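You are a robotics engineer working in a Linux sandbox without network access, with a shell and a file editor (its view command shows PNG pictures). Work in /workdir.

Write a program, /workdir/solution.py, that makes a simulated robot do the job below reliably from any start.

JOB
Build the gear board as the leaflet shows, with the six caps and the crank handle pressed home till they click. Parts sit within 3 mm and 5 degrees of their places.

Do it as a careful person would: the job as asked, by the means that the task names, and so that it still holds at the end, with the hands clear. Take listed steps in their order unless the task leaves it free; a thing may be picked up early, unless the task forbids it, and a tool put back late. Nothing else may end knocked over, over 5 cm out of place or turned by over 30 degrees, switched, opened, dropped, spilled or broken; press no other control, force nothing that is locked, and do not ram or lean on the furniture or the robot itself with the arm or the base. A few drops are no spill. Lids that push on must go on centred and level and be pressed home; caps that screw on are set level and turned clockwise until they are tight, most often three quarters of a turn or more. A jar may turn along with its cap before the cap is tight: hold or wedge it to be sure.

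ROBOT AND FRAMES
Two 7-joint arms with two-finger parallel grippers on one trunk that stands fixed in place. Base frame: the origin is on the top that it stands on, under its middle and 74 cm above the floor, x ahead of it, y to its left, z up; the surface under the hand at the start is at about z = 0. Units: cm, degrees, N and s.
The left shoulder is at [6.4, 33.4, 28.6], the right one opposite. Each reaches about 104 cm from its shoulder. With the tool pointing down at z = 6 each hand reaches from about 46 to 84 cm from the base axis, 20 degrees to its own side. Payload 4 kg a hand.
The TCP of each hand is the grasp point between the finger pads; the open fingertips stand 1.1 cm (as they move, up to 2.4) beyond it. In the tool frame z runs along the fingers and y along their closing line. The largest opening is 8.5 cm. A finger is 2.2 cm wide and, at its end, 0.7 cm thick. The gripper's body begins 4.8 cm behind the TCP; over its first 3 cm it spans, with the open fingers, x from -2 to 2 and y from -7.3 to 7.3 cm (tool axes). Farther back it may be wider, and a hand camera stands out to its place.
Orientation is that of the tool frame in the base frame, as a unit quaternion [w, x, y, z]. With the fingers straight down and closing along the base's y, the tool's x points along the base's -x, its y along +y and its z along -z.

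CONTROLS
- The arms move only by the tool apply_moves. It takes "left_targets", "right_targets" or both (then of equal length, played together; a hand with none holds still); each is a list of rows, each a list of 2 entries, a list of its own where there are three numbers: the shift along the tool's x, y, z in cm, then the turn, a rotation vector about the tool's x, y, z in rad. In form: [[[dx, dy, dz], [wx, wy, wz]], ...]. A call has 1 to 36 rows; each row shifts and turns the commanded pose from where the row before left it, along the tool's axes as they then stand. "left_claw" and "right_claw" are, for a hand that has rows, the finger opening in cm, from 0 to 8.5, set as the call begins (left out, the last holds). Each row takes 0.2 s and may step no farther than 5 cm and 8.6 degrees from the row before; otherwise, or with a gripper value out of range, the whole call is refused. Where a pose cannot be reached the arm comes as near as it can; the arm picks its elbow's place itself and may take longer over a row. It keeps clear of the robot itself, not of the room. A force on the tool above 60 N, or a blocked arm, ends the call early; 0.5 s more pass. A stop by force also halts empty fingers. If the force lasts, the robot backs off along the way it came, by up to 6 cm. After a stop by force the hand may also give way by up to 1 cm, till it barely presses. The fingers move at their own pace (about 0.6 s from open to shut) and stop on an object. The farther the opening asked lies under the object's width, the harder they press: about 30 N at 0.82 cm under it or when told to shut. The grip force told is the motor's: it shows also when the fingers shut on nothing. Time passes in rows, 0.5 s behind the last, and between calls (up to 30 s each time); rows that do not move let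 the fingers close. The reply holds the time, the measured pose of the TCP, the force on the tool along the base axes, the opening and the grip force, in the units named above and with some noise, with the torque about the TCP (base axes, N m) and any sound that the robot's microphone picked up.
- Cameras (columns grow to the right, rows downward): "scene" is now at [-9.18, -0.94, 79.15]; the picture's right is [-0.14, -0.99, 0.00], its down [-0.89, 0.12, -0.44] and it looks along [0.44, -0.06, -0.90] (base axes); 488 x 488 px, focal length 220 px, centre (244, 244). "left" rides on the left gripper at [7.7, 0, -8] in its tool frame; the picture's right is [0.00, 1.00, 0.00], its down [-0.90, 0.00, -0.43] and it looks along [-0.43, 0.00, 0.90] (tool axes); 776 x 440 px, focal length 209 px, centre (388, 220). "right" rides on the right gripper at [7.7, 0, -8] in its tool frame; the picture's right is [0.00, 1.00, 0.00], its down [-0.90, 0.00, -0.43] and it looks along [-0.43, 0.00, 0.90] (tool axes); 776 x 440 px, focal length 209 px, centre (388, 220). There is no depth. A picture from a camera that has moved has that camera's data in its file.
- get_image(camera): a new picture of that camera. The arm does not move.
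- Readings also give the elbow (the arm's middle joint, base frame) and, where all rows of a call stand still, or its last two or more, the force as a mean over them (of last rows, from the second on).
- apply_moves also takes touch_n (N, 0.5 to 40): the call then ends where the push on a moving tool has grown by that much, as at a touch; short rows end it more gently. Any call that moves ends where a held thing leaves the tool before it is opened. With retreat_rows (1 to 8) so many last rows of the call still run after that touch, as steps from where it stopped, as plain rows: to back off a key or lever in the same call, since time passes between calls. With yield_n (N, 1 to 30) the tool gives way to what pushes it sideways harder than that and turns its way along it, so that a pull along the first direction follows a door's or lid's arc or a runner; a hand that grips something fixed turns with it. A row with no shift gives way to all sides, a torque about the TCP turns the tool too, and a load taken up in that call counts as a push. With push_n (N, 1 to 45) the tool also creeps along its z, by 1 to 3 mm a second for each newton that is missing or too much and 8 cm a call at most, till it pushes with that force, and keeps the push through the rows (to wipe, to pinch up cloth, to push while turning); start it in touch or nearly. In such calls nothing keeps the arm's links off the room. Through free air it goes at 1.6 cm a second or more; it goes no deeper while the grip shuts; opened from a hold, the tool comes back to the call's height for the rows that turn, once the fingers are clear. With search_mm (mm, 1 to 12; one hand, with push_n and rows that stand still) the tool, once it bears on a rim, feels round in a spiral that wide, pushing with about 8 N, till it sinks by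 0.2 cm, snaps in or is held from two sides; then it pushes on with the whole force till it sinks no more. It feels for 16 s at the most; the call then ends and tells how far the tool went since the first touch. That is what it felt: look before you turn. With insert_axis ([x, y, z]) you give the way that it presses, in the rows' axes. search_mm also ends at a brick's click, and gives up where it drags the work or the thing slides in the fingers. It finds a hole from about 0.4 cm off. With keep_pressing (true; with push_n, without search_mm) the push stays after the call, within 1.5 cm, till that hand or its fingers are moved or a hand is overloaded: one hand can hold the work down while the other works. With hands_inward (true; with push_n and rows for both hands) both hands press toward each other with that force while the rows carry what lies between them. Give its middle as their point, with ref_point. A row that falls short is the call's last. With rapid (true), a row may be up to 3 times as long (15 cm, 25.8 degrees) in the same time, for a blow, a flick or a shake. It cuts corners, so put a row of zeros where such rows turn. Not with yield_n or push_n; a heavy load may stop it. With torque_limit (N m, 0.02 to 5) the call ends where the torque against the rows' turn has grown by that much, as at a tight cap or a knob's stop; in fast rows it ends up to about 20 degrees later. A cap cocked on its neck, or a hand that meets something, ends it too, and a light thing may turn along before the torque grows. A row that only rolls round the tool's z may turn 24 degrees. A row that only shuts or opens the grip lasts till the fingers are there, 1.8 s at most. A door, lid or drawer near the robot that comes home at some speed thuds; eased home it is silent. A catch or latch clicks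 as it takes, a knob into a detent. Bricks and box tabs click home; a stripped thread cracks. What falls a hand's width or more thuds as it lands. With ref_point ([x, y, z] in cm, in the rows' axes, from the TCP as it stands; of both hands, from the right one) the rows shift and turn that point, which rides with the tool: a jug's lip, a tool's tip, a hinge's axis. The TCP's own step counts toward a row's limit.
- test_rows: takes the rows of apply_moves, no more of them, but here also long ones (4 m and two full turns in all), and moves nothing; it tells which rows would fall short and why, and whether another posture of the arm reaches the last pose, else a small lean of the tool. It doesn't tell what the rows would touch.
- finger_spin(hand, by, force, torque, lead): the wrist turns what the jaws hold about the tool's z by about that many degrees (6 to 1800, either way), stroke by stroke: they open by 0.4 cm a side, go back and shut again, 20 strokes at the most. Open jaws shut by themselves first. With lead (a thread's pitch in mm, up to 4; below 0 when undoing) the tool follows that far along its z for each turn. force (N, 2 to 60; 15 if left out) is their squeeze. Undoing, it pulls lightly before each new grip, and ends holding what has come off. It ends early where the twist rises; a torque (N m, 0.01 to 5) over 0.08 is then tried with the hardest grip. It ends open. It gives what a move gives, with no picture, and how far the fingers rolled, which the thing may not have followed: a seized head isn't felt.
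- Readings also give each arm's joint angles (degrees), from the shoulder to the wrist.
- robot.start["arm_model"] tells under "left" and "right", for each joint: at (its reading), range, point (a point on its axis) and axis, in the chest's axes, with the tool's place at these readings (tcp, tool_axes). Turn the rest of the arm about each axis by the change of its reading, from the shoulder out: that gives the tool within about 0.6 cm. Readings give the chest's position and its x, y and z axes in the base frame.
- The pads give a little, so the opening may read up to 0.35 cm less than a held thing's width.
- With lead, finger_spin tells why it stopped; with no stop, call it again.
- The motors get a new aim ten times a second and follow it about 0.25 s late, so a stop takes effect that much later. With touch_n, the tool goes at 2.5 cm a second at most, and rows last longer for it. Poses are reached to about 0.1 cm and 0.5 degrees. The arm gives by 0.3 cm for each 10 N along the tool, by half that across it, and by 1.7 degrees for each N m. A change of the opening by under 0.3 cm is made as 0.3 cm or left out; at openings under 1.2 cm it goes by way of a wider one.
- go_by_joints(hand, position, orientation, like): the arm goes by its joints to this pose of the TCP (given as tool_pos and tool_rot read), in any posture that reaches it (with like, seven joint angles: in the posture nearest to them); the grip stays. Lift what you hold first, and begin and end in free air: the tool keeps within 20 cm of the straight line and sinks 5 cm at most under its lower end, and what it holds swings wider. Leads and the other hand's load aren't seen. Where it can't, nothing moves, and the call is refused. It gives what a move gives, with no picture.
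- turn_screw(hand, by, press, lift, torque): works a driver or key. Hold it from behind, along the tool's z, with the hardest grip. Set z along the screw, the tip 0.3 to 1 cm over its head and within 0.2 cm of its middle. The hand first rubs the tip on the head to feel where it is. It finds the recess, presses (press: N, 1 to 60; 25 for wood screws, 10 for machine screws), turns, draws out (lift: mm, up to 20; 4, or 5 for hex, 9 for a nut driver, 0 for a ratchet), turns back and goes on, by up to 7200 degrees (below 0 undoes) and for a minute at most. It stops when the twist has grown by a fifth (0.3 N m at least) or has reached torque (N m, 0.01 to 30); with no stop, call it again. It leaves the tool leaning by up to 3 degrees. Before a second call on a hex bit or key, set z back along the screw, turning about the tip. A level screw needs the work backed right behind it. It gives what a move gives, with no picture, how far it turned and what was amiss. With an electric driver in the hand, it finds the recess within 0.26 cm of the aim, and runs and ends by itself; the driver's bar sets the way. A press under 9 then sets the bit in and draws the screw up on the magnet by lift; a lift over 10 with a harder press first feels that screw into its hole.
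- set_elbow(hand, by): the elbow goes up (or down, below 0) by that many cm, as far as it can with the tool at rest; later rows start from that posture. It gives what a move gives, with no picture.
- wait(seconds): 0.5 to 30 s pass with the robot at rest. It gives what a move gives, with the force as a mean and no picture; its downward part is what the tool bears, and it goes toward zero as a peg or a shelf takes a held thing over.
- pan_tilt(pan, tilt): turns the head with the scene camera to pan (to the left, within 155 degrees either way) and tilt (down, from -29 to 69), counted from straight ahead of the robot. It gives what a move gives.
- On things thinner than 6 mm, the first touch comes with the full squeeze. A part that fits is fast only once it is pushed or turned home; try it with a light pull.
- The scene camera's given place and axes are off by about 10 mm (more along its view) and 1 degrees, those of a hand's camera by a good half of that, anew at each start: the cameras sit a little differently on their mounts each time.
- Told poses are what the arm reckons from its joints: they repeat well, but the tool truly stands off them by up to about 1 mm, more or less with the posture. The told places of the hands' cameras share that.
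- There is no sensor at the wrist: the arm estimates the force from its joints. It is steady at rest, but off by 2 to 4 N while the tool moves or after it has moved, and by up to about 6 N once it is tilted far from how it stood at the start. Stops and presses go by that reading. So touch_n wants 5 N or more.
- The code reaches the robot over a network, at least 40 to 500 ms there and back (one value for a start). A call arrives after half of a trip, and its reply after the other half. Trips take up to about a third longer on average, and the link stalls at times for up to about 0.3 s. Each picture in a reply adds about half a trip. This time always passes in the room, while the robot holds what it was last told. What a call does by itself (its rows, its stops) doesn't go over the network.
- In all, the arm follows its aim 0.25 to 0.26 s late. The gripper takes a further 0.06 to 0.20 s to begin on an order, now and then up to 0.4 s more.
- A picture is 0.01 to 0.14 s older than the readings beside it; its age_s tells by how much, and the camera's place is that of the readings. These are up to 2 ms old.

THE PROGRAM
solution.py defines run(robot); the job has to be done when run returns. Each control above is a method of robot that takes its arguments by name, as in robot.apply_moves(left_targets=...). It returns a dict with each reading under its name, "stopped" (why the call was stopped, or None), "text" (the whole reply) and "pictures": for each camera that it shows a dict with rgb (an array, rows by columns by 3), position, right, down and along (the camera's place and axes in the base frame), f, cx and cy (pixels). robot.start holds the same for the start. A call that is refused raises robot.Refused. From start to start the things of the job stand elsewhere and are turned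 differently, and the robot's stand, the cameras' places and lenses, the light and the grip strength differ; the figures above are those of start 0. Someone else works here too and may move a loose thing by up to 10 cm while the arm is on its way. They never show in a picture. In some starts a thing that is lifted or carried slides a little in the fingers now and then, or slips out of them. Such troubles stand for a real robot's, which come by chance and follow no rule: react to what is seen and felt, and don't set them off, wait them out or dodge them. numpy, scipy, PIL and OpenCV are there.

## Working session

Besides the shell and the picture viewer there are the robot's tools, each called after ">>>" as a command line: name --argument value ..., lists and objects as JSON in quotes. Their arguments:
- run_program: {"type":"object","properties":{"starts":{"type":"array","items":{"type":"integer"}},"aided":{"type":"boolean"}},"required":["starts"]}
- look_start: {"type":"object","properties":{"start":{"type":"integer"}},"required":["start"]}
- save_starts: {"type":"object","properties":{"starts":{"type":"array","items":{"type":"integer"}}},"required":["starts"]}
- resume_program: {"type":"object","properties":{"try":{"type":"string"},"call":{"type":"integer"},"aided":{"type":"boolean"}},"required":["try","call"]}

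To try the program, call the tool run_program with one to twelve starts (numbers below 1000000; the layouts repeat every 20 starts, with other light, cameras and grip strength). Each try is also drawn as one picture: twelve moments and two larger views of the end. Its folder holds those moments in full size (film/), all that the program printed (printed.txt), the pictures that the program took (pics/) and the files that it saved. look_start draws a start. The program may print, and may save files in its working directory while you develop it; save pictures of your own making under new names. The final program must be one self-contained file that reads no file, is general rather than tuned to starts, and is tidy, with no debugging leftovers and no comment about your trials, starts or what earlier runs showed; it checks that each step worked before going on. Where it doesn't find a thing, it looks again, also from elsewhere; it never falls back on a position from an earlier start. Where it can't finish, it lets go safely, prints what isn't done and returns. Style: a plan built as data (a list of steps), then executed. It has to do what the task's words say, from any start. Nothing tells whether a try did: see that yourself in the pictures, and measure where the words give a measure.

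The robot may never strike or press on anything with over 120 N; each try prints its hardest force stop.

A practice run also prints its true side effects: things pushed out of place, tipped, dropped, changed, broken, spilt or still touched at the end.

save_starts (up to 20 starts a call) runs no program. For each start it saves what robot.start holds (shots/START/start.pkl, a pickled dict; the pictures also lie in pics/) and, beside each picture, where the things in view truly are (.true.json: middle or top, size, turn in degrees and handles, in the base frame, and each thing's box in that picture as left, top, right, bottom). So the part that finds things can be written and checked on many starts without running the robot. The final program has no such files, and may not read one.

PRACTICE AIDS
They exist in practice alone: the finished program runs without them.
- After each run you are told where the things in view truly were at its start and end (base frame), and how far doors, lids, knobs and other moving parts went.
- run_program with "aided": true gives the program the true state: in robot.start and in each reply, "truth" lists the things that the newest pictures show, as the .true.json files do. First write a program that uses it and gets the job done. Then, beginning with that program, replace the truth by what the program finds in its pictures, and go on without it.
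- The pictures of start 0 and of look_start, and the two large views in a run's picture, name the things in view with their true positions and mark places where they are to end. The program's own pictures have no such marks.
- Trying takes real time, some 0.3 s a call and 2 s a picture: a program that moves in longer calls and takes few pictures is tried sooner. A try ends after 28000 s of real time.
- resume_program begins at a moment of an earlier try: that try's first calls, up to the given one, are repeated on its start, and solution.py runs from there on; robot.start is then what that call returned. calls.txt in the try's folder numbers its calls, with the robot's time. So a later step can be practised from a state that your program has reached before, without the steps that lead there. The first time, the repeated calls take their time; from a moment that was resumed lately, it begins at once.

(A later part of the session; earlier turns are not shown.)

>>> run_program --starts '[1,2,3,5,9,10]' --aided true

```text
start 1: the program crashed; ended at 231 s after 127 calls; force stops 0; side effects: none; picture: runs/007_start1/film.png
truly, at the start (base frame, cm): gear board middle [26.4, -20.5, 3.0], turned -90.0 degrees; blue gear middle [35.0, 5.0, 1.7], turned -90.0 degrees; yellow gear middle [35.5, 16.2, 1.7], turned -53.0 degrees; green gear middle [36.0, -45.0, 1.7], turned -16.0 degrees; red gear middle [23.0, 4.0, 1.7], turned 21.0 degrees; purple gear middle [23.0, -44.8, 1.7], turned 58.0 degrees; orange gear middle [23.5, 15.6, 1.7], turned 95.0 degrees; peg cap middle [20.8, -52.5, 1.2], turned -135.0 degrees; peg cap middle [20.8, -58.3, 1.2], turned -135.0 degrees; peg cap middle [26.4, -52.5, 1.2], turned -135.0 degrees; peg cap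 middle [26.4, -58.3, 1.2], turned -135.0 degrees; peg cap middle [32.0, -52.5, 1.2], turned -135.0 degrees; peg cap middle [32.0, -58.3, 1.2], turned -135.0 degrees; crank handle middle [37.5, -58.0, 3.3], turned -135.0 degrees; grey cap tray middle [29.0, -51.0, 0.8], turned -90.0 degrees; grey gear tray middle [29.0, 10.0, 0.7], turned -90.0 degrees
truly, at the end (base frame, cm): gear board middle [26.4, -20.5, 3.0], turned -90.0 degrees; blue gear middle [24.2, -10.7, 3.7], turned 170.0 degrees; yellow gear middle [28.7, -14.8, 3.7], turned -79.0 degrees; green gear middle [26.4, -19.3, 3.7], turned 54.0 degrees; red gear middle [29.8, -23.7, 3.7], turned 18.0 degrees; purple gear middle [25.7, -26.2, 3.7], turned 110.0 degrees; orange gear middle [23.5, 15.6, 1.7], turned 95.0 degrees; peg cap middle [20.8, -52.5, 1.2], turned -135.0 degrees; peg cap middle [20.8, -58.3, 1.2], turned -135.0 degrees; peg cap middle [26.4, -52.5, 1.2], turned -135.0 degrees; peg cap middle [26.4, -58.3, 1.2], turned -135.0 degrees; peg cap middle [32.0, -52.5, 1.2], turned -135.0 degrees; peg cap middle [32.0, -58.3, 1.2], turned -135.0 degrees; crank handle middle [37.5, -58.0, 3.3], turned -135.0 degrees; grey cap tray middle [29.0, -51.0, 0.8], turned -90.0 degrees; grey gear tray middle [29.0, 10.0, 0.7], turned -90.0 degrees
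   held set 158.6 [-0.04  0.04  2.47] dyaw -15.9 tilt 0 w 2.52 at [26.4, -19.3, 3.7]
   -> [26.4, -19.3, 3.7] 0.1
red gear left attempt 0 tilt 0 [23.   4.   4.1] [ 29.75 -23.65   6.05]
    held grip 175.0 [0.03 0.   2.35] dyaw 58.7 tilt 0 w 2.52 at [23.0, 4.0, 1.7]
    held lift 177.1 [ 0.04 -0.03  2.32] dyaw 58.6 tilt 0 w 2.52 at [23.0, 4.0, 8.7]
    held hover 180.2 [0.07 0.02 2.33] dyaw 59.0 tilt 0 w 2.52 at [29.7, -23.6, 8.7]
    touch 2.6500000000000004
    nudge [ 0.08 -0.03] [ 2.4 -0.5 -2. ] 8.881784197001252e-16
    held set 191.6 [ 0.11 -0.    2.35] dyaw 59.0 tilt 0 w 2.52 at [29.8, -23.7, 3.7]
   -> [29.8, -23.7, 3.7] 0.4
purple gear right attempt 0 tilt 15 [ 23.  -44.8   4.1] [ 25.65 -26.22   6.05]
    held grip 208.1 [-0.27  0.02  2.63] dyaw 65.7 tilt 0 w 2.48 at [23.0, -44.8, 1.7]
    held lift 210.2 [-0.33  0.09  2.58] dyaw 65.7 tilt 0 w 2.48 at [23.1, -44.8, 8.7]
    held hover 213.1 [-0.25  0.08  2.6 ] dyaw 66.3 tilt 0 w 2.48 at [25.7, -26.2, 8.7]
    touch 0.0366325630669051
    held set 222.3 [-0.23  0.04  2.64] dyaw 69.3 tilt 1 w 2.45 at [25.7, -26.2, 3.7]
   -> [25.7, -26.2, 3.7] 3.4
orange gear left attempt 0 tilt None [23.5 15.6  4.1] [ 24.07 -31.08   6.05]
AttributeError: 'NoneType' object has no attribute 'radians'

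The above exception was the direct cause of the following exception:

Traceback (most recent call last):
  File "solution.py", line 156, in run
    transfer(name,lambda p=None:WORLD[name][0],lambda:peg(i),4.1,6.05,2.5,lambda:ph+board()[1],N if i else 1)
    ~~~~~~~~^^^^^^^^^^^^^^^^^^^^^^^^^^^^^^^^^^^^^^^^^^^^^^^^^^^^^^^^^^^^^^^^^^^^^^^^^^^^^^^^^^^^^^^^^^^^^^^^^
  File "solution.py", line 124, in transfer
    lead=lambda y:-ori(y,tilt)[:,2]*1.8-UP*(1.8-1.1*np.sin(np.radians(tilt))); p0=p; p=p+lead(y1); zg,zs=zgrip,zseat; zg=p[2]; zs=zseat+zg-zgrip
                                                                                         ~~~~^^^^
  File "solution.py", line 124, in <lambda>
    lead=lambda y:-ori(y,tilt)[:,2]*1.8-UP*(1.8-1.1*np.sin(np.radians(tilt))); p0=p; p=p+lead(y1); zg,zs=zgrip,zseat; zg=p[2]; zs=zseat+zg-zgrip
                                                           ~~~~~~~~~~^^^^^^
TypeError: loop of ufunc does not support argument 0 of type NoneType which has no callable radians method

start 2: the program ran to its end; ended at 650 s after 357 calls; force stops 0; side effects: none; picture: runs/007_start2/film.png
truly, at the start (base frame, cm): gear board middle [30.0, 11.3, 3.0], turned -90.0 degrees; blue gear middle [36.9, 37.2, 1.7], turned -86.0 degrees; yellow gear middle [36.7, 48.4, 1.7], turned -49.0 degrees; green gear middle [39.5, -13.2, 1.7], turned -16.0 degrees; red gear middle [25.0, 35.4, 1.7], turned 25.0 degrees; purple gear middle [26.6, -13.0, 1.7], turned 58.0 degrees; orange gear middle [24.8, 47.0, 1.7], turned 99.0 degrees; peg cap middle [24.3, -20.7, 1.2], turned -135.0 degrees; peg cap middle [24.3, -26.5, 1.2], turned -135.0 degrees; peg cap middle [29.9, -20.7, 1.2], turned -135.0 degrees; peg cap middle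 [29.9, -26.5, 1.2], turned -135.0 degrees; peg cap middle [35.5, -20.7, 1.2], turned -135.0 degrees; peg cap middle [35.5, -26.5, 1.2], turned -135.0 degrees; crank handle middle [41.0, -26.2, 3.3], turned -135.0 degrees; leaflet middle [57.0, 11.3, 13.3], turned -90.0 degrees; grey cap tray middle [32.5, -19.2, 0.8], turned -90.0 degrees
truly, at the end (base frame, cm): gear board middle [30.1, 11.0, 3.0], turned -90.0 degrees; blue gear middle [27.9, 20.8, 3.7], turned 168.0 degrees; yellow gear middle [32.4, 16.7, 3.7], turned -84.0 degrees; green gear middle [30.1, 12.3, 3.7], turned 23.0 degrees; red gear middle [33.5, 7.9, 3.7], turned -14.0 degrees; purple gear middle [29.4, 5.3, 3.7], turned 68.0 degrees; orange gear middle [27.8, 0.4, 3.7], turned 10.0 degrees; peg cap middle [29.4, 5.2, 6.0], turned -115.0 degrees; peg cap middle [27.8, 0.4, 6.0], turned -98.0 degrees; peg cap middle [30.0, 12.2, 5.9], turned -100.0 degrees; peg cap middle [33.5, 7.8, 6.0], turned -93.0 degrees; peg cap middle [28.0, 21.1, 6.2], turned -88.0 degrees; peg cap middle [32.4, 16.8, 6.0], turned -83.0 degrees; crank handle middle [25.4, 21.4, 5.2], turned -103.0 degrees; grey cap tray middle [32.5, -19.2, 0.8], turned -90.0 degrees; grey gear tray middle [30.6, 41.8, 0.7], turned -86.0 degrees
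91444018
    MOVED 511.8 gear board [30.0, 11.3, 3.0] -90.0 -> [30.1, 11.0, 3.0] -90.0 0
    MOVED 511.8 blue gear [27.8, 21.1, 3.7] 170.0 -> [27.8, 20.8, 3.7] 171.0 0
    MOVED 511.8 yellow gear [32.3, 17.0, 3.7] -84.0 -> [32.4, 16.7, 3.7] -84.0 0
    MOVED 511.8 green gear [30.0, 12.6, 3.7] 23.0 -> [30.1, 12.2, 3.7] 23.0 0
    MOVED 511.8 purple gear [29.3, 5.7, 3.7] 67.0 -> [29.4, 5.3, 3.7] 68.0 0
    MOVED 511.8 orange gear [27.7, 0.7, 3.7] 10.0 -> [27.8, 0.4, 3.7] 10.0 0
     511.8 right ['the right tool went since the first touch: [-0.08, -1.0, -0.55]', 'stopped in row 8 (right hand): it sank and bears again, or is held from two sides; the commanded pose is now the measured one']
    searched -0.06366695085559826
    held set 511.8 [-0.09  0.04  2.17] dyaw 163.5 tilt 0 w 2.12 at [29.4, 5.3, 6.0]
   press right 6.83
   pressed 20 None 6.83 [ 0.1 -1.5  2.6] True
peg cap right attempt 0 tilt 15 [ 24.3  -26.5    3.25] [27.77  0.42  8.05]
    OFF [-0.07  0.16 -0.24] [47.2, 29.0, 27.9, 138.2, -15.5, 31.1, -144.8]
    held grip 542.6 [-0.05 -0.01  2.35] dyaw -176.6 tilt 0 w 2.2 at [24.2, -26.4, 1.2]
    held lift 544.6 [-0.04  0.04  2.32] dyaw -176.6 tilt 0 w 2.2 at [24.2, -26.4, 8.2]
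    held hover 547.7 [-0.07  0.03  2.41] dyaw -176.7 tilt 0 w 2.2 at [27.8, 0.3, 8.2]
    touch 0.01663256306690286
    held set 552.8 [-0.08  0.07  2.35] dyaw -176.7 tilt 0 w 2.2 at [27.8, 0.4, 6.0]
   press right 6.82
   pressed 20 None 6.82 [-0.4 -0.8  2.6] True
crank handle right attempt 0 tilt 0 [ 41.  -26.2   5.8] [25.23 21.21  7.8 ]
    held grip 590.4 [0.01 0.02 2.38] dyaw -95.8 tilt 0 w 1.77 at [41.1, -26.2, 3.3]
    held lift 592.4 [0.01 0.02 2.44] dyaw -95.8 tilt 0 w 1.77 at [41.1, -26.2, 10.3]
    held hover 597.4 [-0.    0.04  2.39] dyaw -95.8 tilt 0 w 1.77 at [25.4, 21.3, 10.4]
    touch -0.1299999999999999
    held set 604.1 [ 0.1  -0.01  2.47] dyaw -92.8 tilt 0 w 1.77 at [25.3, 21.3, 5.2]
   press right 7.93
     632.3 right ['heard: snap']
   pressed 16 snap 7.83 [-0.4 -0.9  2.5] True
    OFF [-0.28 -0.12 -0.06] [6.1, 23.5, -42.3, 115.0, 20.8, 48.9, 133.0]
blue [27.9, 20.8, 3.7] -2.0
yellow [32.4, 16.7, 3.7] 1.6
green [30.1, 12.3, 3.7] -0.9
red [33.5, 7.9, 3.7] 3.4
purple [29.4, 5.3, 3.7] 1.4
orange [27.8, 0.4, 3.7] -1.1
[[29.4, 5.2, 6.0], [27.8, 0.4, 6.0], [30.0, 12.2, 5.9], [33.5, 7.8, 6.0], [28.0, 21.1, 6.2], [32.4, 16.8, 6.0]] {'name': 'crank handle', 'centre': [25.4, 21.4, 5.2], 'size': [1.8, 1.8, 5.3], 'yaw': -103.0, 'tilt': 0, 'foot_top_z': [2.5, 7.8]}

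start 3: the program crashed; ended at 233 s after 132 calls; force stops 0; side effects: none; picture: runs/007_start3/film.png
truly, at the start (base frame, cm): gear board middle [22.9, -17.0, 3.0], turned -90.0 degrees; blue gear middle [31.1, 10.1, 1.7], turned -88.0 degrees; yellow gear middle [31.2, 21.3, 1.7], turned -51.0 degrees; green gear middle [32.5, -41.5, 1.7], turned -16.0 degrees; red gear middle [19.1, 8.6, 1.7], turned 23.0 degrees; purple gear middle [19.5, -41.3, 1.7], turned 58.0 degrees; orange gear middle [19.2, 20.2, 1.7], turned 97.0 degrees; peg cap middle [17.3, -49.0, 1.2], turned -135.0 degrees; peg cap middle [17.3, -54.8, 1.2], turned -135.0 degrees; peg cap middle [22.9, -49.0, 1.2], turned -135.0 degrees; peg cap middle [22.9, -54.8, 1.2], turned -135.0 degrees; peg cap middle [28.5, -49.0, 1.2], turned -135.0 degrees; peg cap middle [28.5, -54.8, 1.2], turned -135.0 degrees; crank handle middle [34.0, -54.5, 3.3], turned -135.0 degrees; leaflet middle [50.0, -17.0, 13.3], turned -90.0 degrees; grey cap tray middle [25.5, -47.5, 0.8], turned -90.0 degrees
truly, at the end (base frame, cm): gear board middle [22.9, -17.0, 3.0], turned -90.0 degrees; blue gear middle [20.7, -7.2, 3.7], turned 170.0 degrees; yellow gear middle [25.3, -11.3, 3.7], turned -85.0 degrees; green gear middle [22.9, -15.8, 3.7], turned 52.0 degrees; red gear middle [26.4, -20.2, 3.7], turned 26.0 degrees; purple gear middle [22.2, -22.7, 3.7], turned 94.0 degrees; orange gear middle [19.2, 20.2, 1.7], turned 97.0 degrees; peg cap middle [17.3, -49.0, 1.2], turned -135.0 degrees; peg cap middle [17.3, -54.8, 1.2], turned -135.0 degrees; peg cap middle [22.9, -49.0, 1.2], turned -135.0 degrees; peg cap middle [22.9, -54.8, 1.2], turned -135.0 degrees; peg cap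 middle [28.5, -49.0, 1.2], turned -135.0 degrees; peg cap middle [28.5, -54.8, 1.2], turned -135.0 degrees; crank handle middle [34.0, -54.5, 3.3], turned -135.0 degrees; grey gear tray middle [24.9, 14.8, 0.7], turned -88.0 degrees; grey cap tray middle [25.5, -47.5, 0.8], turned -90.0 degrees
e measured one']
    searched 0.05000000000000071
    held set 184.4 [-0.1 -0.1  2.4] dyaw 70.2 tilt 1 w 2.44 at [26.3, -20.2, 3.7]
   -> [26.3, -20.2, 3.7] 7.4
purple gear right attempt 0 tilt 25 [ 19.5 -41.3   4.1] [ 22.15 -22.72   6.05]
    held grip 200.0 [-0.56  0.03  2.74] dyaw 52.2 tilt 0 w 2.52 at [19.5, -41.4, 1.7]
    held lift 202.0 [-0.6   0.08  2.73] dyaw 52.2 tilt 0 w 2.52 at [19.6, -41.3, 8.7]
    held hover 204.8 [-0.62  0.05  2.67] dyaw 51.9 tilt 0 w 2.52 at [22.2, -22.6, 8.7]
    touch 3.2837658954192612
    nudge [-0.04 -0.04] [-0.6  0.4  1.4] 2.4837658954192605
    nudge [ 0.01 -0.01] [-0.8  1.9  3. ] 2.4837658954192605
    nudge [-0.  0.] [-0.8  1.4  3.3] 2.4837658954192605
    nudge [ 0. -0.] [-0.9  1.4  3.1] 2.4837658954192605
     225.4 right ['the right tool went since the first touch: [0.12, 0.08, -0.61]', 'stopped in row 8 (right hand): it sank and bears again, or is held from two sides; the commanded pose is now the measured one']
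    searched 1.8537658954192597
    held set 225.4 [-0.57  0.03  2.62] dyaw 52.5 tilt 4 w 2.52 at [22.2, -22.8, 5.6]
   -> [22.2, -22.7, 3.7] -12.6
orange gear left attempt 0 tilt None [19.2 20.2  4.1] [ 20.57 -27.58   6.05]
AttributeError: 'NoneType' object has no attribute 'radians'

The above exception was the direct cause of the following exception:

Traceback (most recent call last):
  File "solution.py", line 156, in run
    transfer(name,lambda p=None:WORLD[name][0],lambda:peg(i),4.1,6.05,2.5,lambda:ph+board()[1],N if i else 1)
    ~~~~~~~~^^^^^^^^^^^^^^^^^^^^^^^^^^^^^^^^^^^^^^^^^^^^^^^^^^^^^^^^^^^^^^^^^^^^^^^^^^^^^^^^^^^^^^^^^^^^^^^^^
  File "solution.py", line 124, in transfer
    lead=lambda y:-ori(y,tilt)[:,2]*1.8-UP*(1.8-1.1*np.sin(np.radians(tilt))); p0=p; p=p+lead(y1); zg,zs=zgrip,zseat; zg=p[2]; zs=zseat+zg-zgrip
                                                                                         ~~~~^^^^
  File "solution.py", line 124, in <lambda>
    lead=lambda y:-ori(y,tilt)[:,2]*1.8-UP*(1.8-1.1*np.sin(np.radians(tilt))); p0=p; p=p+lead(y1); zg,zs=zgrip,zseat; zg=p[2]; zs=zseat+zg-zgrip
                                                           ~~~~~~~~~~^^^^^^
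TypeError: loop of ufunc does not support argument 0 of type NoneType which has no callable radians method

start 5: the program crashed; ended at 730 s after 367 calls; force stops 0; side effects: none; picture: runs/007_start5/film.png
truly, at the start (base frame, cm): gear board middle [26.4, -13.4, 3.0], turned -90.0 degrees; blue gear middle [35.3, 14.5, 1.7], turned -84.0 degrees; yellow gear middle [34.7, 25.7, 1.7], turned -47.0 degrees; green gear middle [36.0, -38.0, 1.7], turned -16.0 degrees; red gear middle [23.5, 12.2, 1.7], turned 27.0 degrees; purple gear middle [23.0, -37.7, 1.7], turned 58.0 degrees; orange gear middle [22.8, 23.8, 1.7], turned 101.0 degrees; peg cap middle [20.8, -45.5, 1.2], turned -135.0 degrees; peg cap middle [20.8, -51.3, 1.2], turned -135.0 degrees; peg cap middle [26.4, -45.5, 1.2], turned -135.0 degrees; peg cap middle [26.4, -51.3, 1.2], turned -135.0 degrees; peg cap middle [32.0, -45.5, 1.2], turned -135.0 degrees; peg cap middle [32.0, -51.3, 1.2], turned -135.0 degrees; crank handle middle [37.5, -51.0, 3.3], turned -135.0 degrees; leaflet middle [53.8, -13.4, 13.3], turned -91.0 degrees; grey cap tray middle [29.0, -44.0, 0.8], turned -90.0 degrees
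truly, at the end (base frame, cm): gear board middle [26.4, -13.5, 3.0], turned -89.0 degrees; blue gear middle [31.4, 16.2, 1.7], turned -105.0 degrees; yellow gear middle [28.7, -7.7, 3.7], turned -84.0 degrees; green gear middle [26.3, -12.3, 3.7], turned 54.0 degrees; red gear middle [29.8, -16.7, 3.7], turned 22.0 degrees; purple gear middle [25.7, -19.2, 3.7], turned 106.0 degrees; orange gear middle [24.2, -24.1, 3.7], turned 44.0 degrees; peg cap middle [25.8, -19.3, 5.9], turned -58.0 degrees; peg cap middle [24.2, -24.2, 5.9], turned -59.0 degrees; peg cap middle [26.3, -12.3, 5.9], turned -57.0 degrees; peg cap middle [29.8, -16.7, 6.0], turned -53.0 degrees; peg cap middle [24.1, -3.7, 5.9], turned -51.0 degrees; peg cap middle [28.6, -7.8, 6.0], turned -46.0 degrees; crank handle middle [30.7, 13.7, 3.3], turned -70.0 degrees; grey gear tray middle [28.8, 18.8, 0.7], turned -84.0 degrees; leaflet middle [54.3, -13.1, 13.3], turned -90.0 degrees
0.1, 13.7, 10.4]
    touch -0.4299999999999997
    held set 645.2 [ 0.   -0.02  2.37] dyaw -54.1 tilt 2 w 1.79 at [30.4, 13.9, 5.0]
     655.2 right ['the right wrist leant on something, up to 28 N', 'stopped in row 27 (right hand): the arm was blocked (hand on the other arm); the commanded pose is now the measured one']
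     657.1 right ['stopped in row 2 (left hand): the arm was blocked (hand on the other arm); the commanded pose is now the measured one']
    OFF [0.02 0.07 2.7 ] [67.2, 40.8, -3.5, 82.8, 10.6, 57.3, -34.7]
   press right 10.0
    OFF [0.  0.  2.2] [67.3, 40.8, -3.5, 82.8, 10.6, 57.3, -34.7]
    OFF [0.  0.  2.2] [67.2, 40.8, -3.5, 82.8, 10.6, 57.3, -34.7]
    OFF [0.  0.  2.2] [67.3, 40.8, -3.5, 82.8, 10.6, 57.3, -34.7]
    OFF [0.  0.  2.2] [67.2, 40.8, -3.5, 82.8, 10.6, 57.3, -34.7]
    OFF [0.  0.  2.2] [67.3, 40.8, -3.5, 82.8, 10.6, 57.3, -34.7]
    OFF [0.  0.  2.2] [67.3, 40.8, -3.5, 82.8, 10.6, 57.3, -34.7]
    OFF [0.  0.  2.2] [67.3, 40.8, -3.5, 82.8, 10.6, 57.3, -34.7]
    OFF [0.  0.  2.2] [67.3, 40.8, -3.5, 82.8, 10.6, 57.3, -34.7]
   pressed 40 None 10.0 [-1.3  0.3  0.2] False
     727.6 right ['right hand out of reach, approached as far as the arm can: row 1 (row 1: the arm would meet the other arm; short by 0.7 cm and 0.0 degrees)']
    OFF [-0.02 -0.06 -0.74] [67.2, 40.1, -3.6, 82.4, 10.5, 58.4, -34.5]
     729.2 right ['right hand out of reach, approached as far as the arm can: row 1 (row 1: the arm would meet the other arm; short by 0.2 cm and 6.0 degrees)']
    OFF [-6.81 64.6  -8.15] [67.3, 40.1, -3.6, 82.4, 10.6, 58.4, -34.5]
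Traceback (most recent call last):
  File "solution.py", line 165, in run
    for arm in arms: park(arm)
                     ~~~~^^^^^
  File "solution.py", line 96, in park
    arm.go(p,arm.az(p)+30,0,claw=4.5)
    ~~~~~~^^^^^^^^^^^^^^^^^^^^^^^^^^^
  File "solution.py", line 78, in go
    r=s.send(poses[i:i+36],**kw)
  File "solution.py", line 46, in send
    r=s.robot.apply_moves(**{s.name+'_targets':s.rows(poses)},**kw); s.read(r)
Refused: row 1 steps farther than a row can; nothing moved

start 9: the program ran to its end; ended at 656 s after 332 calls; force stops 0; side effects: none; picture: runs/007_start9/film.png
truly, at the start (base frame, cm): gear board middle [30.0, 11.3, 3.0], turned -90.0 degrees; blue gear middle [38.5, 36.9, 1.7], turned -90.0 degrees; yellow gear middle [39.0, 48.1, 1.7], turned -53.0 degrees; green gear middle [39.5, -13.2, 1.7], turned -16.0 degrees; red gear middle [26.5, 35.9, 1.7], turned 21.0 degrees; purple gear middle [26.6, -13.0, 1.7], turned 58.0 degrees; orange gear middle [27.0, 47.4, 1.7], turned 95.0 degrees; peg cap middle [24.3, -20.7, 1.2], turned -135.0 degrees; peg cap middle [24.3, -26.5, 1.2], turned -135.0 degrees; peg cap middle [29.9, -20.7, 1.2], turned -135.0 degrees; peg cap middle [29.9, -26.5, 1.2], turned -135.0 degrees; peg cap middle [35.5, -20.7, 1.2], turned -135.0 degrees; peg cap middle [35.5, -26.5, 1.2], turned -135.0 degrees; crank handle middle [41.0, -26.2, 3.3], turned -135.0 degrees; leaflet middle [57.4, 11.2, 13.3], turned -89.0 degrees; grey cap tray middle [32.5, -19.2, 0.8], turned -90.0 degrees
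truly, at the end (base frame, cm): gear board middle [30.0, 11.3, 3.0], turned -90.0 degrees; blue gear middle [27.8, 21.1, 3.7], turned 171.0 degrees; yellow gear middle [32.3, 17.0, 3.7], turned -130.0 degrees; green gear middle [29.9, 12.6, 3.7], turned 24.0 degrees; red gear middle [33.4, 8.1, 3.7], turned -17.0 degrees; purple gear middle [29.2, 5.6, 3.7], turned 67.0 degrees; orange gear middle [27.7, 0.8, 3.7], turned 10.0 degrees; peg cap middle [29.3, 5.6, 6.0], turned -117.0 degrees; peg cap middle [27.7, 0.7, 5.9], turned -97.0 degrees; peg cap middle [29.9, 12.6, 6.0], turned -100.0 degrees; peg cap middle [33.4, 8.2, 6.0], turned -90.0 degrees; peg cap middle [27.8, 21.1, 5.9], turned -90.0 degrees; peg cap middle [32.3, 17.1, 6.0], turned -82.0 degrees; crank handle middle [25.3, 21.5, 5.2], turned -105.0 degrees; grey cap tray middle [32.5, -19.2, 0.8], turned -90.0 degrees; grey gear tray middle [32.5, 41.9, 0.7], turned -90.0 degrees
   held grip 484.5 [-0.09 -0.02  2.36] dyaw 169.1 tilt 0 w 2.18 at [24.3, -20.7, 1.2]
    held lift 486.9 [-0.08 -0.02  2.38] dyaw 169.1 tilt 0 w 2.18 at [24.3, -20.7, 8.2]
    held hover 490.0 [-0.04 -0.08  2.36] dyaw 168.4 tilt 0 w 2.18 at [29.3, 5.6, 8.0]
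    touch 0.5763330491444005
    nudge [0.04 0.05] [ 1.6  1.4 -1.3] 0.5663330491444007
    nudge [0.01 0.06] [ 0.9  0.8 -0.2] 0.5363330491444014
    nudge [0.01 0.07] [ 1.2  1.5 -1.2] 0.556333049144401
    nudge [-0.    0.01] [ 1.3  1.1 -0.1] 0.5263330491444016
     515.4 right ['the right tool went since the first touch: [-0.09, -0.11, -0.27]', 'stopped in row 8 (right hand): it sank and bears again, or is held from two sides; the commanded pose is now the measured one']
    searched 0.256333049144402
    held set 515.4 [-0.05 -0.03  2.3 ] dyaw 167.3 tilt 11 w 2.18 at [29.3, 5.7, 6.2]
   press right 6.799999999999999
   pressed 20 None 6.799999999999999 [ 1.5  0.4 -0.2] True
peg cap right attempt 0 tilt 15 [ 24.3  -26.5    3.25] [27.67  0.72  8.05]
    held grip 548.6 [-0.16  0.    2.22] dyaw -176.6 tilt 0 w 2.21 at [24.3, -26.5, 1.2]
    held lift 550.9 [-0.11 -0.09  2.21] dyaw -176.7 tilt 0 w 2.21 at [24.3, -26.6, 8.2]
    held hover 554.1 [-0.11 -0.07  2.26] dyaw -176.3 tilt 0 w 2.21 at [27.7, 0.7, 8.2]
    touch -0.09336743693309657
    held set 560.1 [-0.19 -0.04  2.2 ] dyaw -176.3 tilt 0 w 2.21 at [27.7, 0.8, 6.0]
   press right 6.8100000000000005
     577.2 right ['heard: snap']
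   pressed 16 snap 6.76 [-0.4 -2.   0.6] True
crank handle right attempt 0 tilt 0 [ 41.  -26.2   5.8] [25.13 21.46  7.8 ]
    held grip 597.0 [-0.1   0.01  2.41] dyaw -95.7 tilt 0 w 1.76 at [41.0, -26.3, 3.3]
    held lift 599.4 [-0.06  0.07  2.41] dyaw -95.8 tilt 0 w 1.76 at [41.1, -26.2, 10.3]
    held hover 604.5 [-0.07  0.09  2.46] dyaw -95.7 tilt 0 w 1.76 at [25.2, 21.5, 10.3]
    touch -0.08999999999999986
    held set 611.9 [-0.08  0.04  2.51] dyaw -95.0 tilt 0 w 1.76 at [25.2, 21.5, 5.2]
   press right 7.889999999999999
     637.0 right ['heard: snap']
   pressed 12 snap 7.779999999999999 [-0.1  1.3  1. ] True
blue [27.8, 21.1, 3.7] 1.0
yellow [32.3, 17.0, 3.7] 0.6
green [29.9, 12.6, 3.7] 0.1
red [33.4, 8.1, 3.7] 0.4
purple [29.2, 5.6, 3.7] 0.4
orange [27.7, 0.8, 3.7] -1.1
[[29.3, 5.6, 6.0], [27.7, 0.7, 5.9], [29.9, 12.6, 6.0], [33.4, 8.2, 6.0], [27.8, 21.1, 5.9], [32.3, 17.1, 6.0]] {'name': 'crank handle', 'centre': [25.3, 21.5, 5.2], 'size': [1.8, 1.8, 5.3], 'yaw': -105.0, 'tilt': 0, 'foot_top_z': [2.5, 7.8]}

start 10: the program crashed; ended at 262 s after 125 calls; force stops 0; side effects: none; picture: runs/007_start10/film.png
truly, at the start (base frame, cm): gear board middle [26.4, -20.5, 3.0], turned -90.0 degrees; blue gear middle [33.1, 5.8, 1.7], turned -84.0 degrees; yellow gear middle [32.5, 17.0, 1.7], turned -47.0 degrees; green gear middle [36.0, -45.1, 1.7], turned -16.0 degrees; red gear middle [21.2, 3.7, 1.7], turned 27.0 degrees; purple gear middle [23.0, -44.8, 1.7], turned 58.0 degrees; orange gear middle [20.6, 15.2, 1.7], turned 101.0 degrees; peg cap middle [20.8, -52.6, 1.2], turned -135.0 degrees; peg cap middle [20.8, -58.4, 1.2], turned -135.0 degrees; peg cap middle [26.4, -52.6, 1.2], turned -135.0 degrees; peg cap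 middle [26.4, -58.4, 1.2], turned -135.0 degrees; peg cap middle [32.0, -52.6, 1.2], turned -135.0 degrees; peg cap middle [32.0, -58.4, 1.2], turned -135.0 degrees; crank handle middle [37.5, -58.1, 3.3], turned -135.0 degrees; leaflet middle [53.1, -19.5, 13.3], turned -92.0 degrees; grey gear tray middle [26.6, 10.2, 0.7], turned -84.0 degrees
truly, at the end (base frame, cm): gear board middle [26.4, -20.5, 3.0], turned -90.0 degrees; blue gear middle [24.2, -10.7, 3.7], turned 170.0 degrees; yellow gear middle [28.8, -14.8, 3.7], turned -79.0 degrees; green gear middle [26.3, -19.3, 3.7], turned 52.0 degrees; red gear middle [29.8, -23.7, 3.7], turned 26.0 degrees; purple gear middle [25.7, -26.2, 4.5], turned 112.0 degrees; orange gear middle [20.6, 15.2, 1.7], turned 101.0 degrees; peg cap middle [20.8, -52.6, 1.2], turned -135.0 degrees; peg cap middle [20.8, -58.4, 1.2], turned -135.0 degrees; peg cap middle [26.4, -52.6, 1.2], turned -135.0 degrees; peg cap middle [26.4, -58.4, 1.2], turned -135.0 degrees; peg cap middle [32.0, -52.6, 1.2], turned -135.0 degrees; peg cap middle [32.0, -58.4, 1.2], turned -135.0 degrees; crank handle middle [37.5, -58.1, 3.3], turned -135.0 degrees; grey cap tray middle [29.0, -51.1, 0.8], turned -90.0 degrees; grey gear tray middle [26.6, 10.2, 0.7], turned -84.0 degrees
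  0.03] [ 0.3  0.3 -0.3] 0.010000000000000675
    held set 201.8 [-0.13  0.    2.36] dyaw 70.3 tilt 1 w 2.43 at [29.8, -23.7, 3.7]
   -> [29.8, -23.7, 3.7] 6.4
purple gear right attempt 0 tilt 15 [ 23.  -44.8   4.1] [ 25.65 -26.22   6.05]
    held grip 220.6 [-0.31  0.    2.67] dyaw 65.3 tilt 0 w 2.48 at [23.0, -44.9, 1.7]
    held lift 223.2 [-0.36  0.02  2.61] dyaw 65.3 tilt 0 w 2.48 at [23.1, -44.9, 8.7]
    held hover 226.4 [-0.35  0.1   2.72] dyaw 66.1 tilt 1 w 2.48 at [25.6, -26.2, 8.7]
    touch 2.206632563066906
    nudge [-0.03 -0.08] [ 1.  -0.5 -2. ] 0.8766325630669058
    nudge [ 0.02 -0.  ] [-1.5  1.2  0.4] 0.8566325630669054
    nudge [-0.   -0.01] [-1.2  1.  -0.3] 0.8566325630669054
    nudge [0.01 0.  ] [-2.   1.7 -0.3] 0.8566325630669054
     252.1 right ['the right tool went since the first touch: [-0.02, 0.01, 0.0]', 'stopped in row 8 (right hand): it sank and bears again, or is held from two sides; the commanded pose is now the measured one']
    searched 0.8466325630669056
    held set 252.1 [-0.37  0.07  2.61] dyaw 72.1 tilt 3 w 2.4 at [25.7, -26.2, 4.5]
   -> [25.7, -26.2, 4.5] 5.4
orange gear left attempt 0 tilt None [20.6 15.2  4.1] [ 24.07 -31.08   6.05]
AttributeError: 'NoneType' object has no attribute 'radians'

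The above exception was the direct cause of the following exception:

Traceback (most recent call last):
  File "solution.py", line 156, in run
    transfer(name,lambda p=None:WORLD[name][0],lambda:peg(i),4.1,6.05,2.5,lambda:ph+board()[1],N if i else 1)
    ~~~~~~~~^^^^^^^^^^^^^^^^^^^^^^^^^^^^^^^^^^^^^^^^^^^^^^^^^^^^^^^^^^^^^^^^^^^^^^^^^^^^^^^^^^^^^^^^^^^^^^^^^
  File "solution.py", line 124, in transfer
    lead=lambda y:-ori(y,tilt)[:,2]*1.8-UP*(1.8-1.1*np.sin(np.radians(tilt))); p0=p; p=p+lead(y1); zg,zs=zgrip,zseat; zg=p[2]; zs=zseat+zg-zgrip
                                                                                         ~~~~^^^^
  File "solution.py", line 124, in <lambda>
    lead=lambda y:-ori(y,tilt)[:,2]*1.8-UP*(1.8-1.1*np.sin(np.radians(tilt))); p0=p; p=p+lead(y1); zg,zs=zgrip,zseat; zg=p[2]; zs=zseat+zg-zgrip
                                                           ~~~~~~~~~~^^^^^^
TypeError: loop of ufunc does not support argument 0 of type NoneType which has no callable radians method
```

```bash
cd /workdir; for d in runs/007_*; do echo "== $d"; grep -E "MOVED|DROP|missed|touched|moved on|LYING|heard|pressed|leant|left the" $d/printed.txt | grep -v "None peg\|pressed 20 None" | cut -c1-130 | head -14; done; python3 - <<'E'
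import re,glob,numpy as np
for d in sorted(glob.glob('runs/007_*')):
    prev=None;name=None
    for l in open(d+'/printed.txt'):
        if 'attempt' in l: name=l.split(' left')[0].split(' right')[0]
        m=re.search(r'held (\w+) ([\d.]+) \[(.*?)\] dyaw (\S+) tilt (\d+) w (\S+)',l)
        if m:
            v=np.array(m[3].split(),float); cur=(v,float(m[4]),int(m[5]))
            if m[1] in('lift','hover') and (np.linalg.norm(v-prev[0])>.17 or abs(cur[1]-prev[1])>2 or cur[2]>prev[2]+1): print(d,name,prev,'->',l.strip())
            prev=cur
E
```

```text
== runs/007_start1
== runs/007_start10
== runs/007_start2
     422.9 right ['heard: snap']
   pressed 16 snap 6.709999999999999 [-0.5 -2.1  2.6] True
     464.8 right ['heard: snap']
   pressed 16 snap 6.83 [-0.8 -0.5  3.4] True
    MOVED 511.8 gear board [30.0, 11.3, 3.0] -90.0 -> [30.1, 11.0, 3.0] -90.0 0
    MOVED 511.8 blue gear [27.8, 21.1, 3.7] 170.0 -> [27.8, 20.8, 3.7] 171.0 0
    MOVED 511.8 yellow gear [32.3, 17.0, 3.7] -84.0 -> [32.4, 16.7, 3.7] -84.0 0
    MOVED 511.8 green gear [30.0, 12.6, 3.7] 23.0 -> [30.1, 12.2, 3.7] 23.0 0
    MOVED 511.8 purple gear [29.3, 5.7, 3.7] 67.0 -> [29.4, 5.3, 3.7] 68.0 0
    MOVED 511.8 orange gear [27.7, 0.7, 3.7] 10.0 -> [27.8, 0.4, 3.7] 10.0 0
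     632.3 right ['heard: snap']
   pressed 16 snap 7.83 [-0.4 -0.9  2.5] True
== runs/007_start3
== runs/007_start5
     77.0 left ['stopped in row 9 (left hand): the held thing left the tool; the commanded pose is now the measured one']
   DROPPED
   LYING {'name': 'blue gear', 'centre': [33.7, 10.2, 2.4], 'size': [8.9, 8.9, 2.6], 'yaw': -105.0, 'tilt': 9, 'foot_top_z': [0.2,
    MOVED 167.3 blue gear [33.7, 10.2, 2.4] -105.0 -> [32.0, 14.4, 1.7] -107.0 0
    MOVED None blue gear [32.0, 14.4, 1.7] -107.0 -> [31.2, 16.3, 1.7] -108.0 0
     329.6 right ['heard: snap']
   pressed 16 snap 6.73 [-1.7 -0.7  0.5] True
    MOVED 418.2 green gear [26.2, -12.2, 4.5] 48.0 -> [26.2, -12.2, 3.7] 54.0 0
     437.1 right ['heard: snap']
   pressed 20 snap 6.67 [-2.7  0.7  2.5] True
     526.4 right ['heard: snap']
   pressed 16 snap 6.75 [-0.3 -0.9 -0.4] True
     600.6 left ['heard: snap']
   pressed 20 snap 6.65 [-0.8  2.   2. ] True
== runs/007_start9
     315.0 right ['heard: snap']
   pressed 20 snap 6.699999999999999 [ 0.3 -0.1  2.1] True
     577.2 right ['heard: snap']
   pressed 16 snap 6.76 [-0.4 -2.   0.6] True
     637.0 right ['heard: snap']
   pressed 12 snap 7.779999999999999 [-0.1  1.3  1. ] True
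runs/007_start5 blue gear (array([ 0.07, -0.02,  2.41]), -145.5, 0) -> held hover 77.0 [-1.8   1.73  8.73] dyaw -132.1 tilt 9 w 0.0 at [33.7, 10.2, 2.4]
runs/007_start5 crank handle (array([ 0.06, -0.04,  2.45]), -55.6, 0) -> held hover 637.8 [ 0.02 -0.05  2.38] dyaw -54.1 tilt 2 w 1.79 at [30.1, 13.7, 10.4]
runs/007_start9 blue gear (array([-0.12,  0.02,  2.51]), 176.6, 0) -> held hover 89.6 [-0.06  0.02  2.66] dyaw 179.3 tilt 1 w 2.43 at [27.8, 21.1, 8.5]
```

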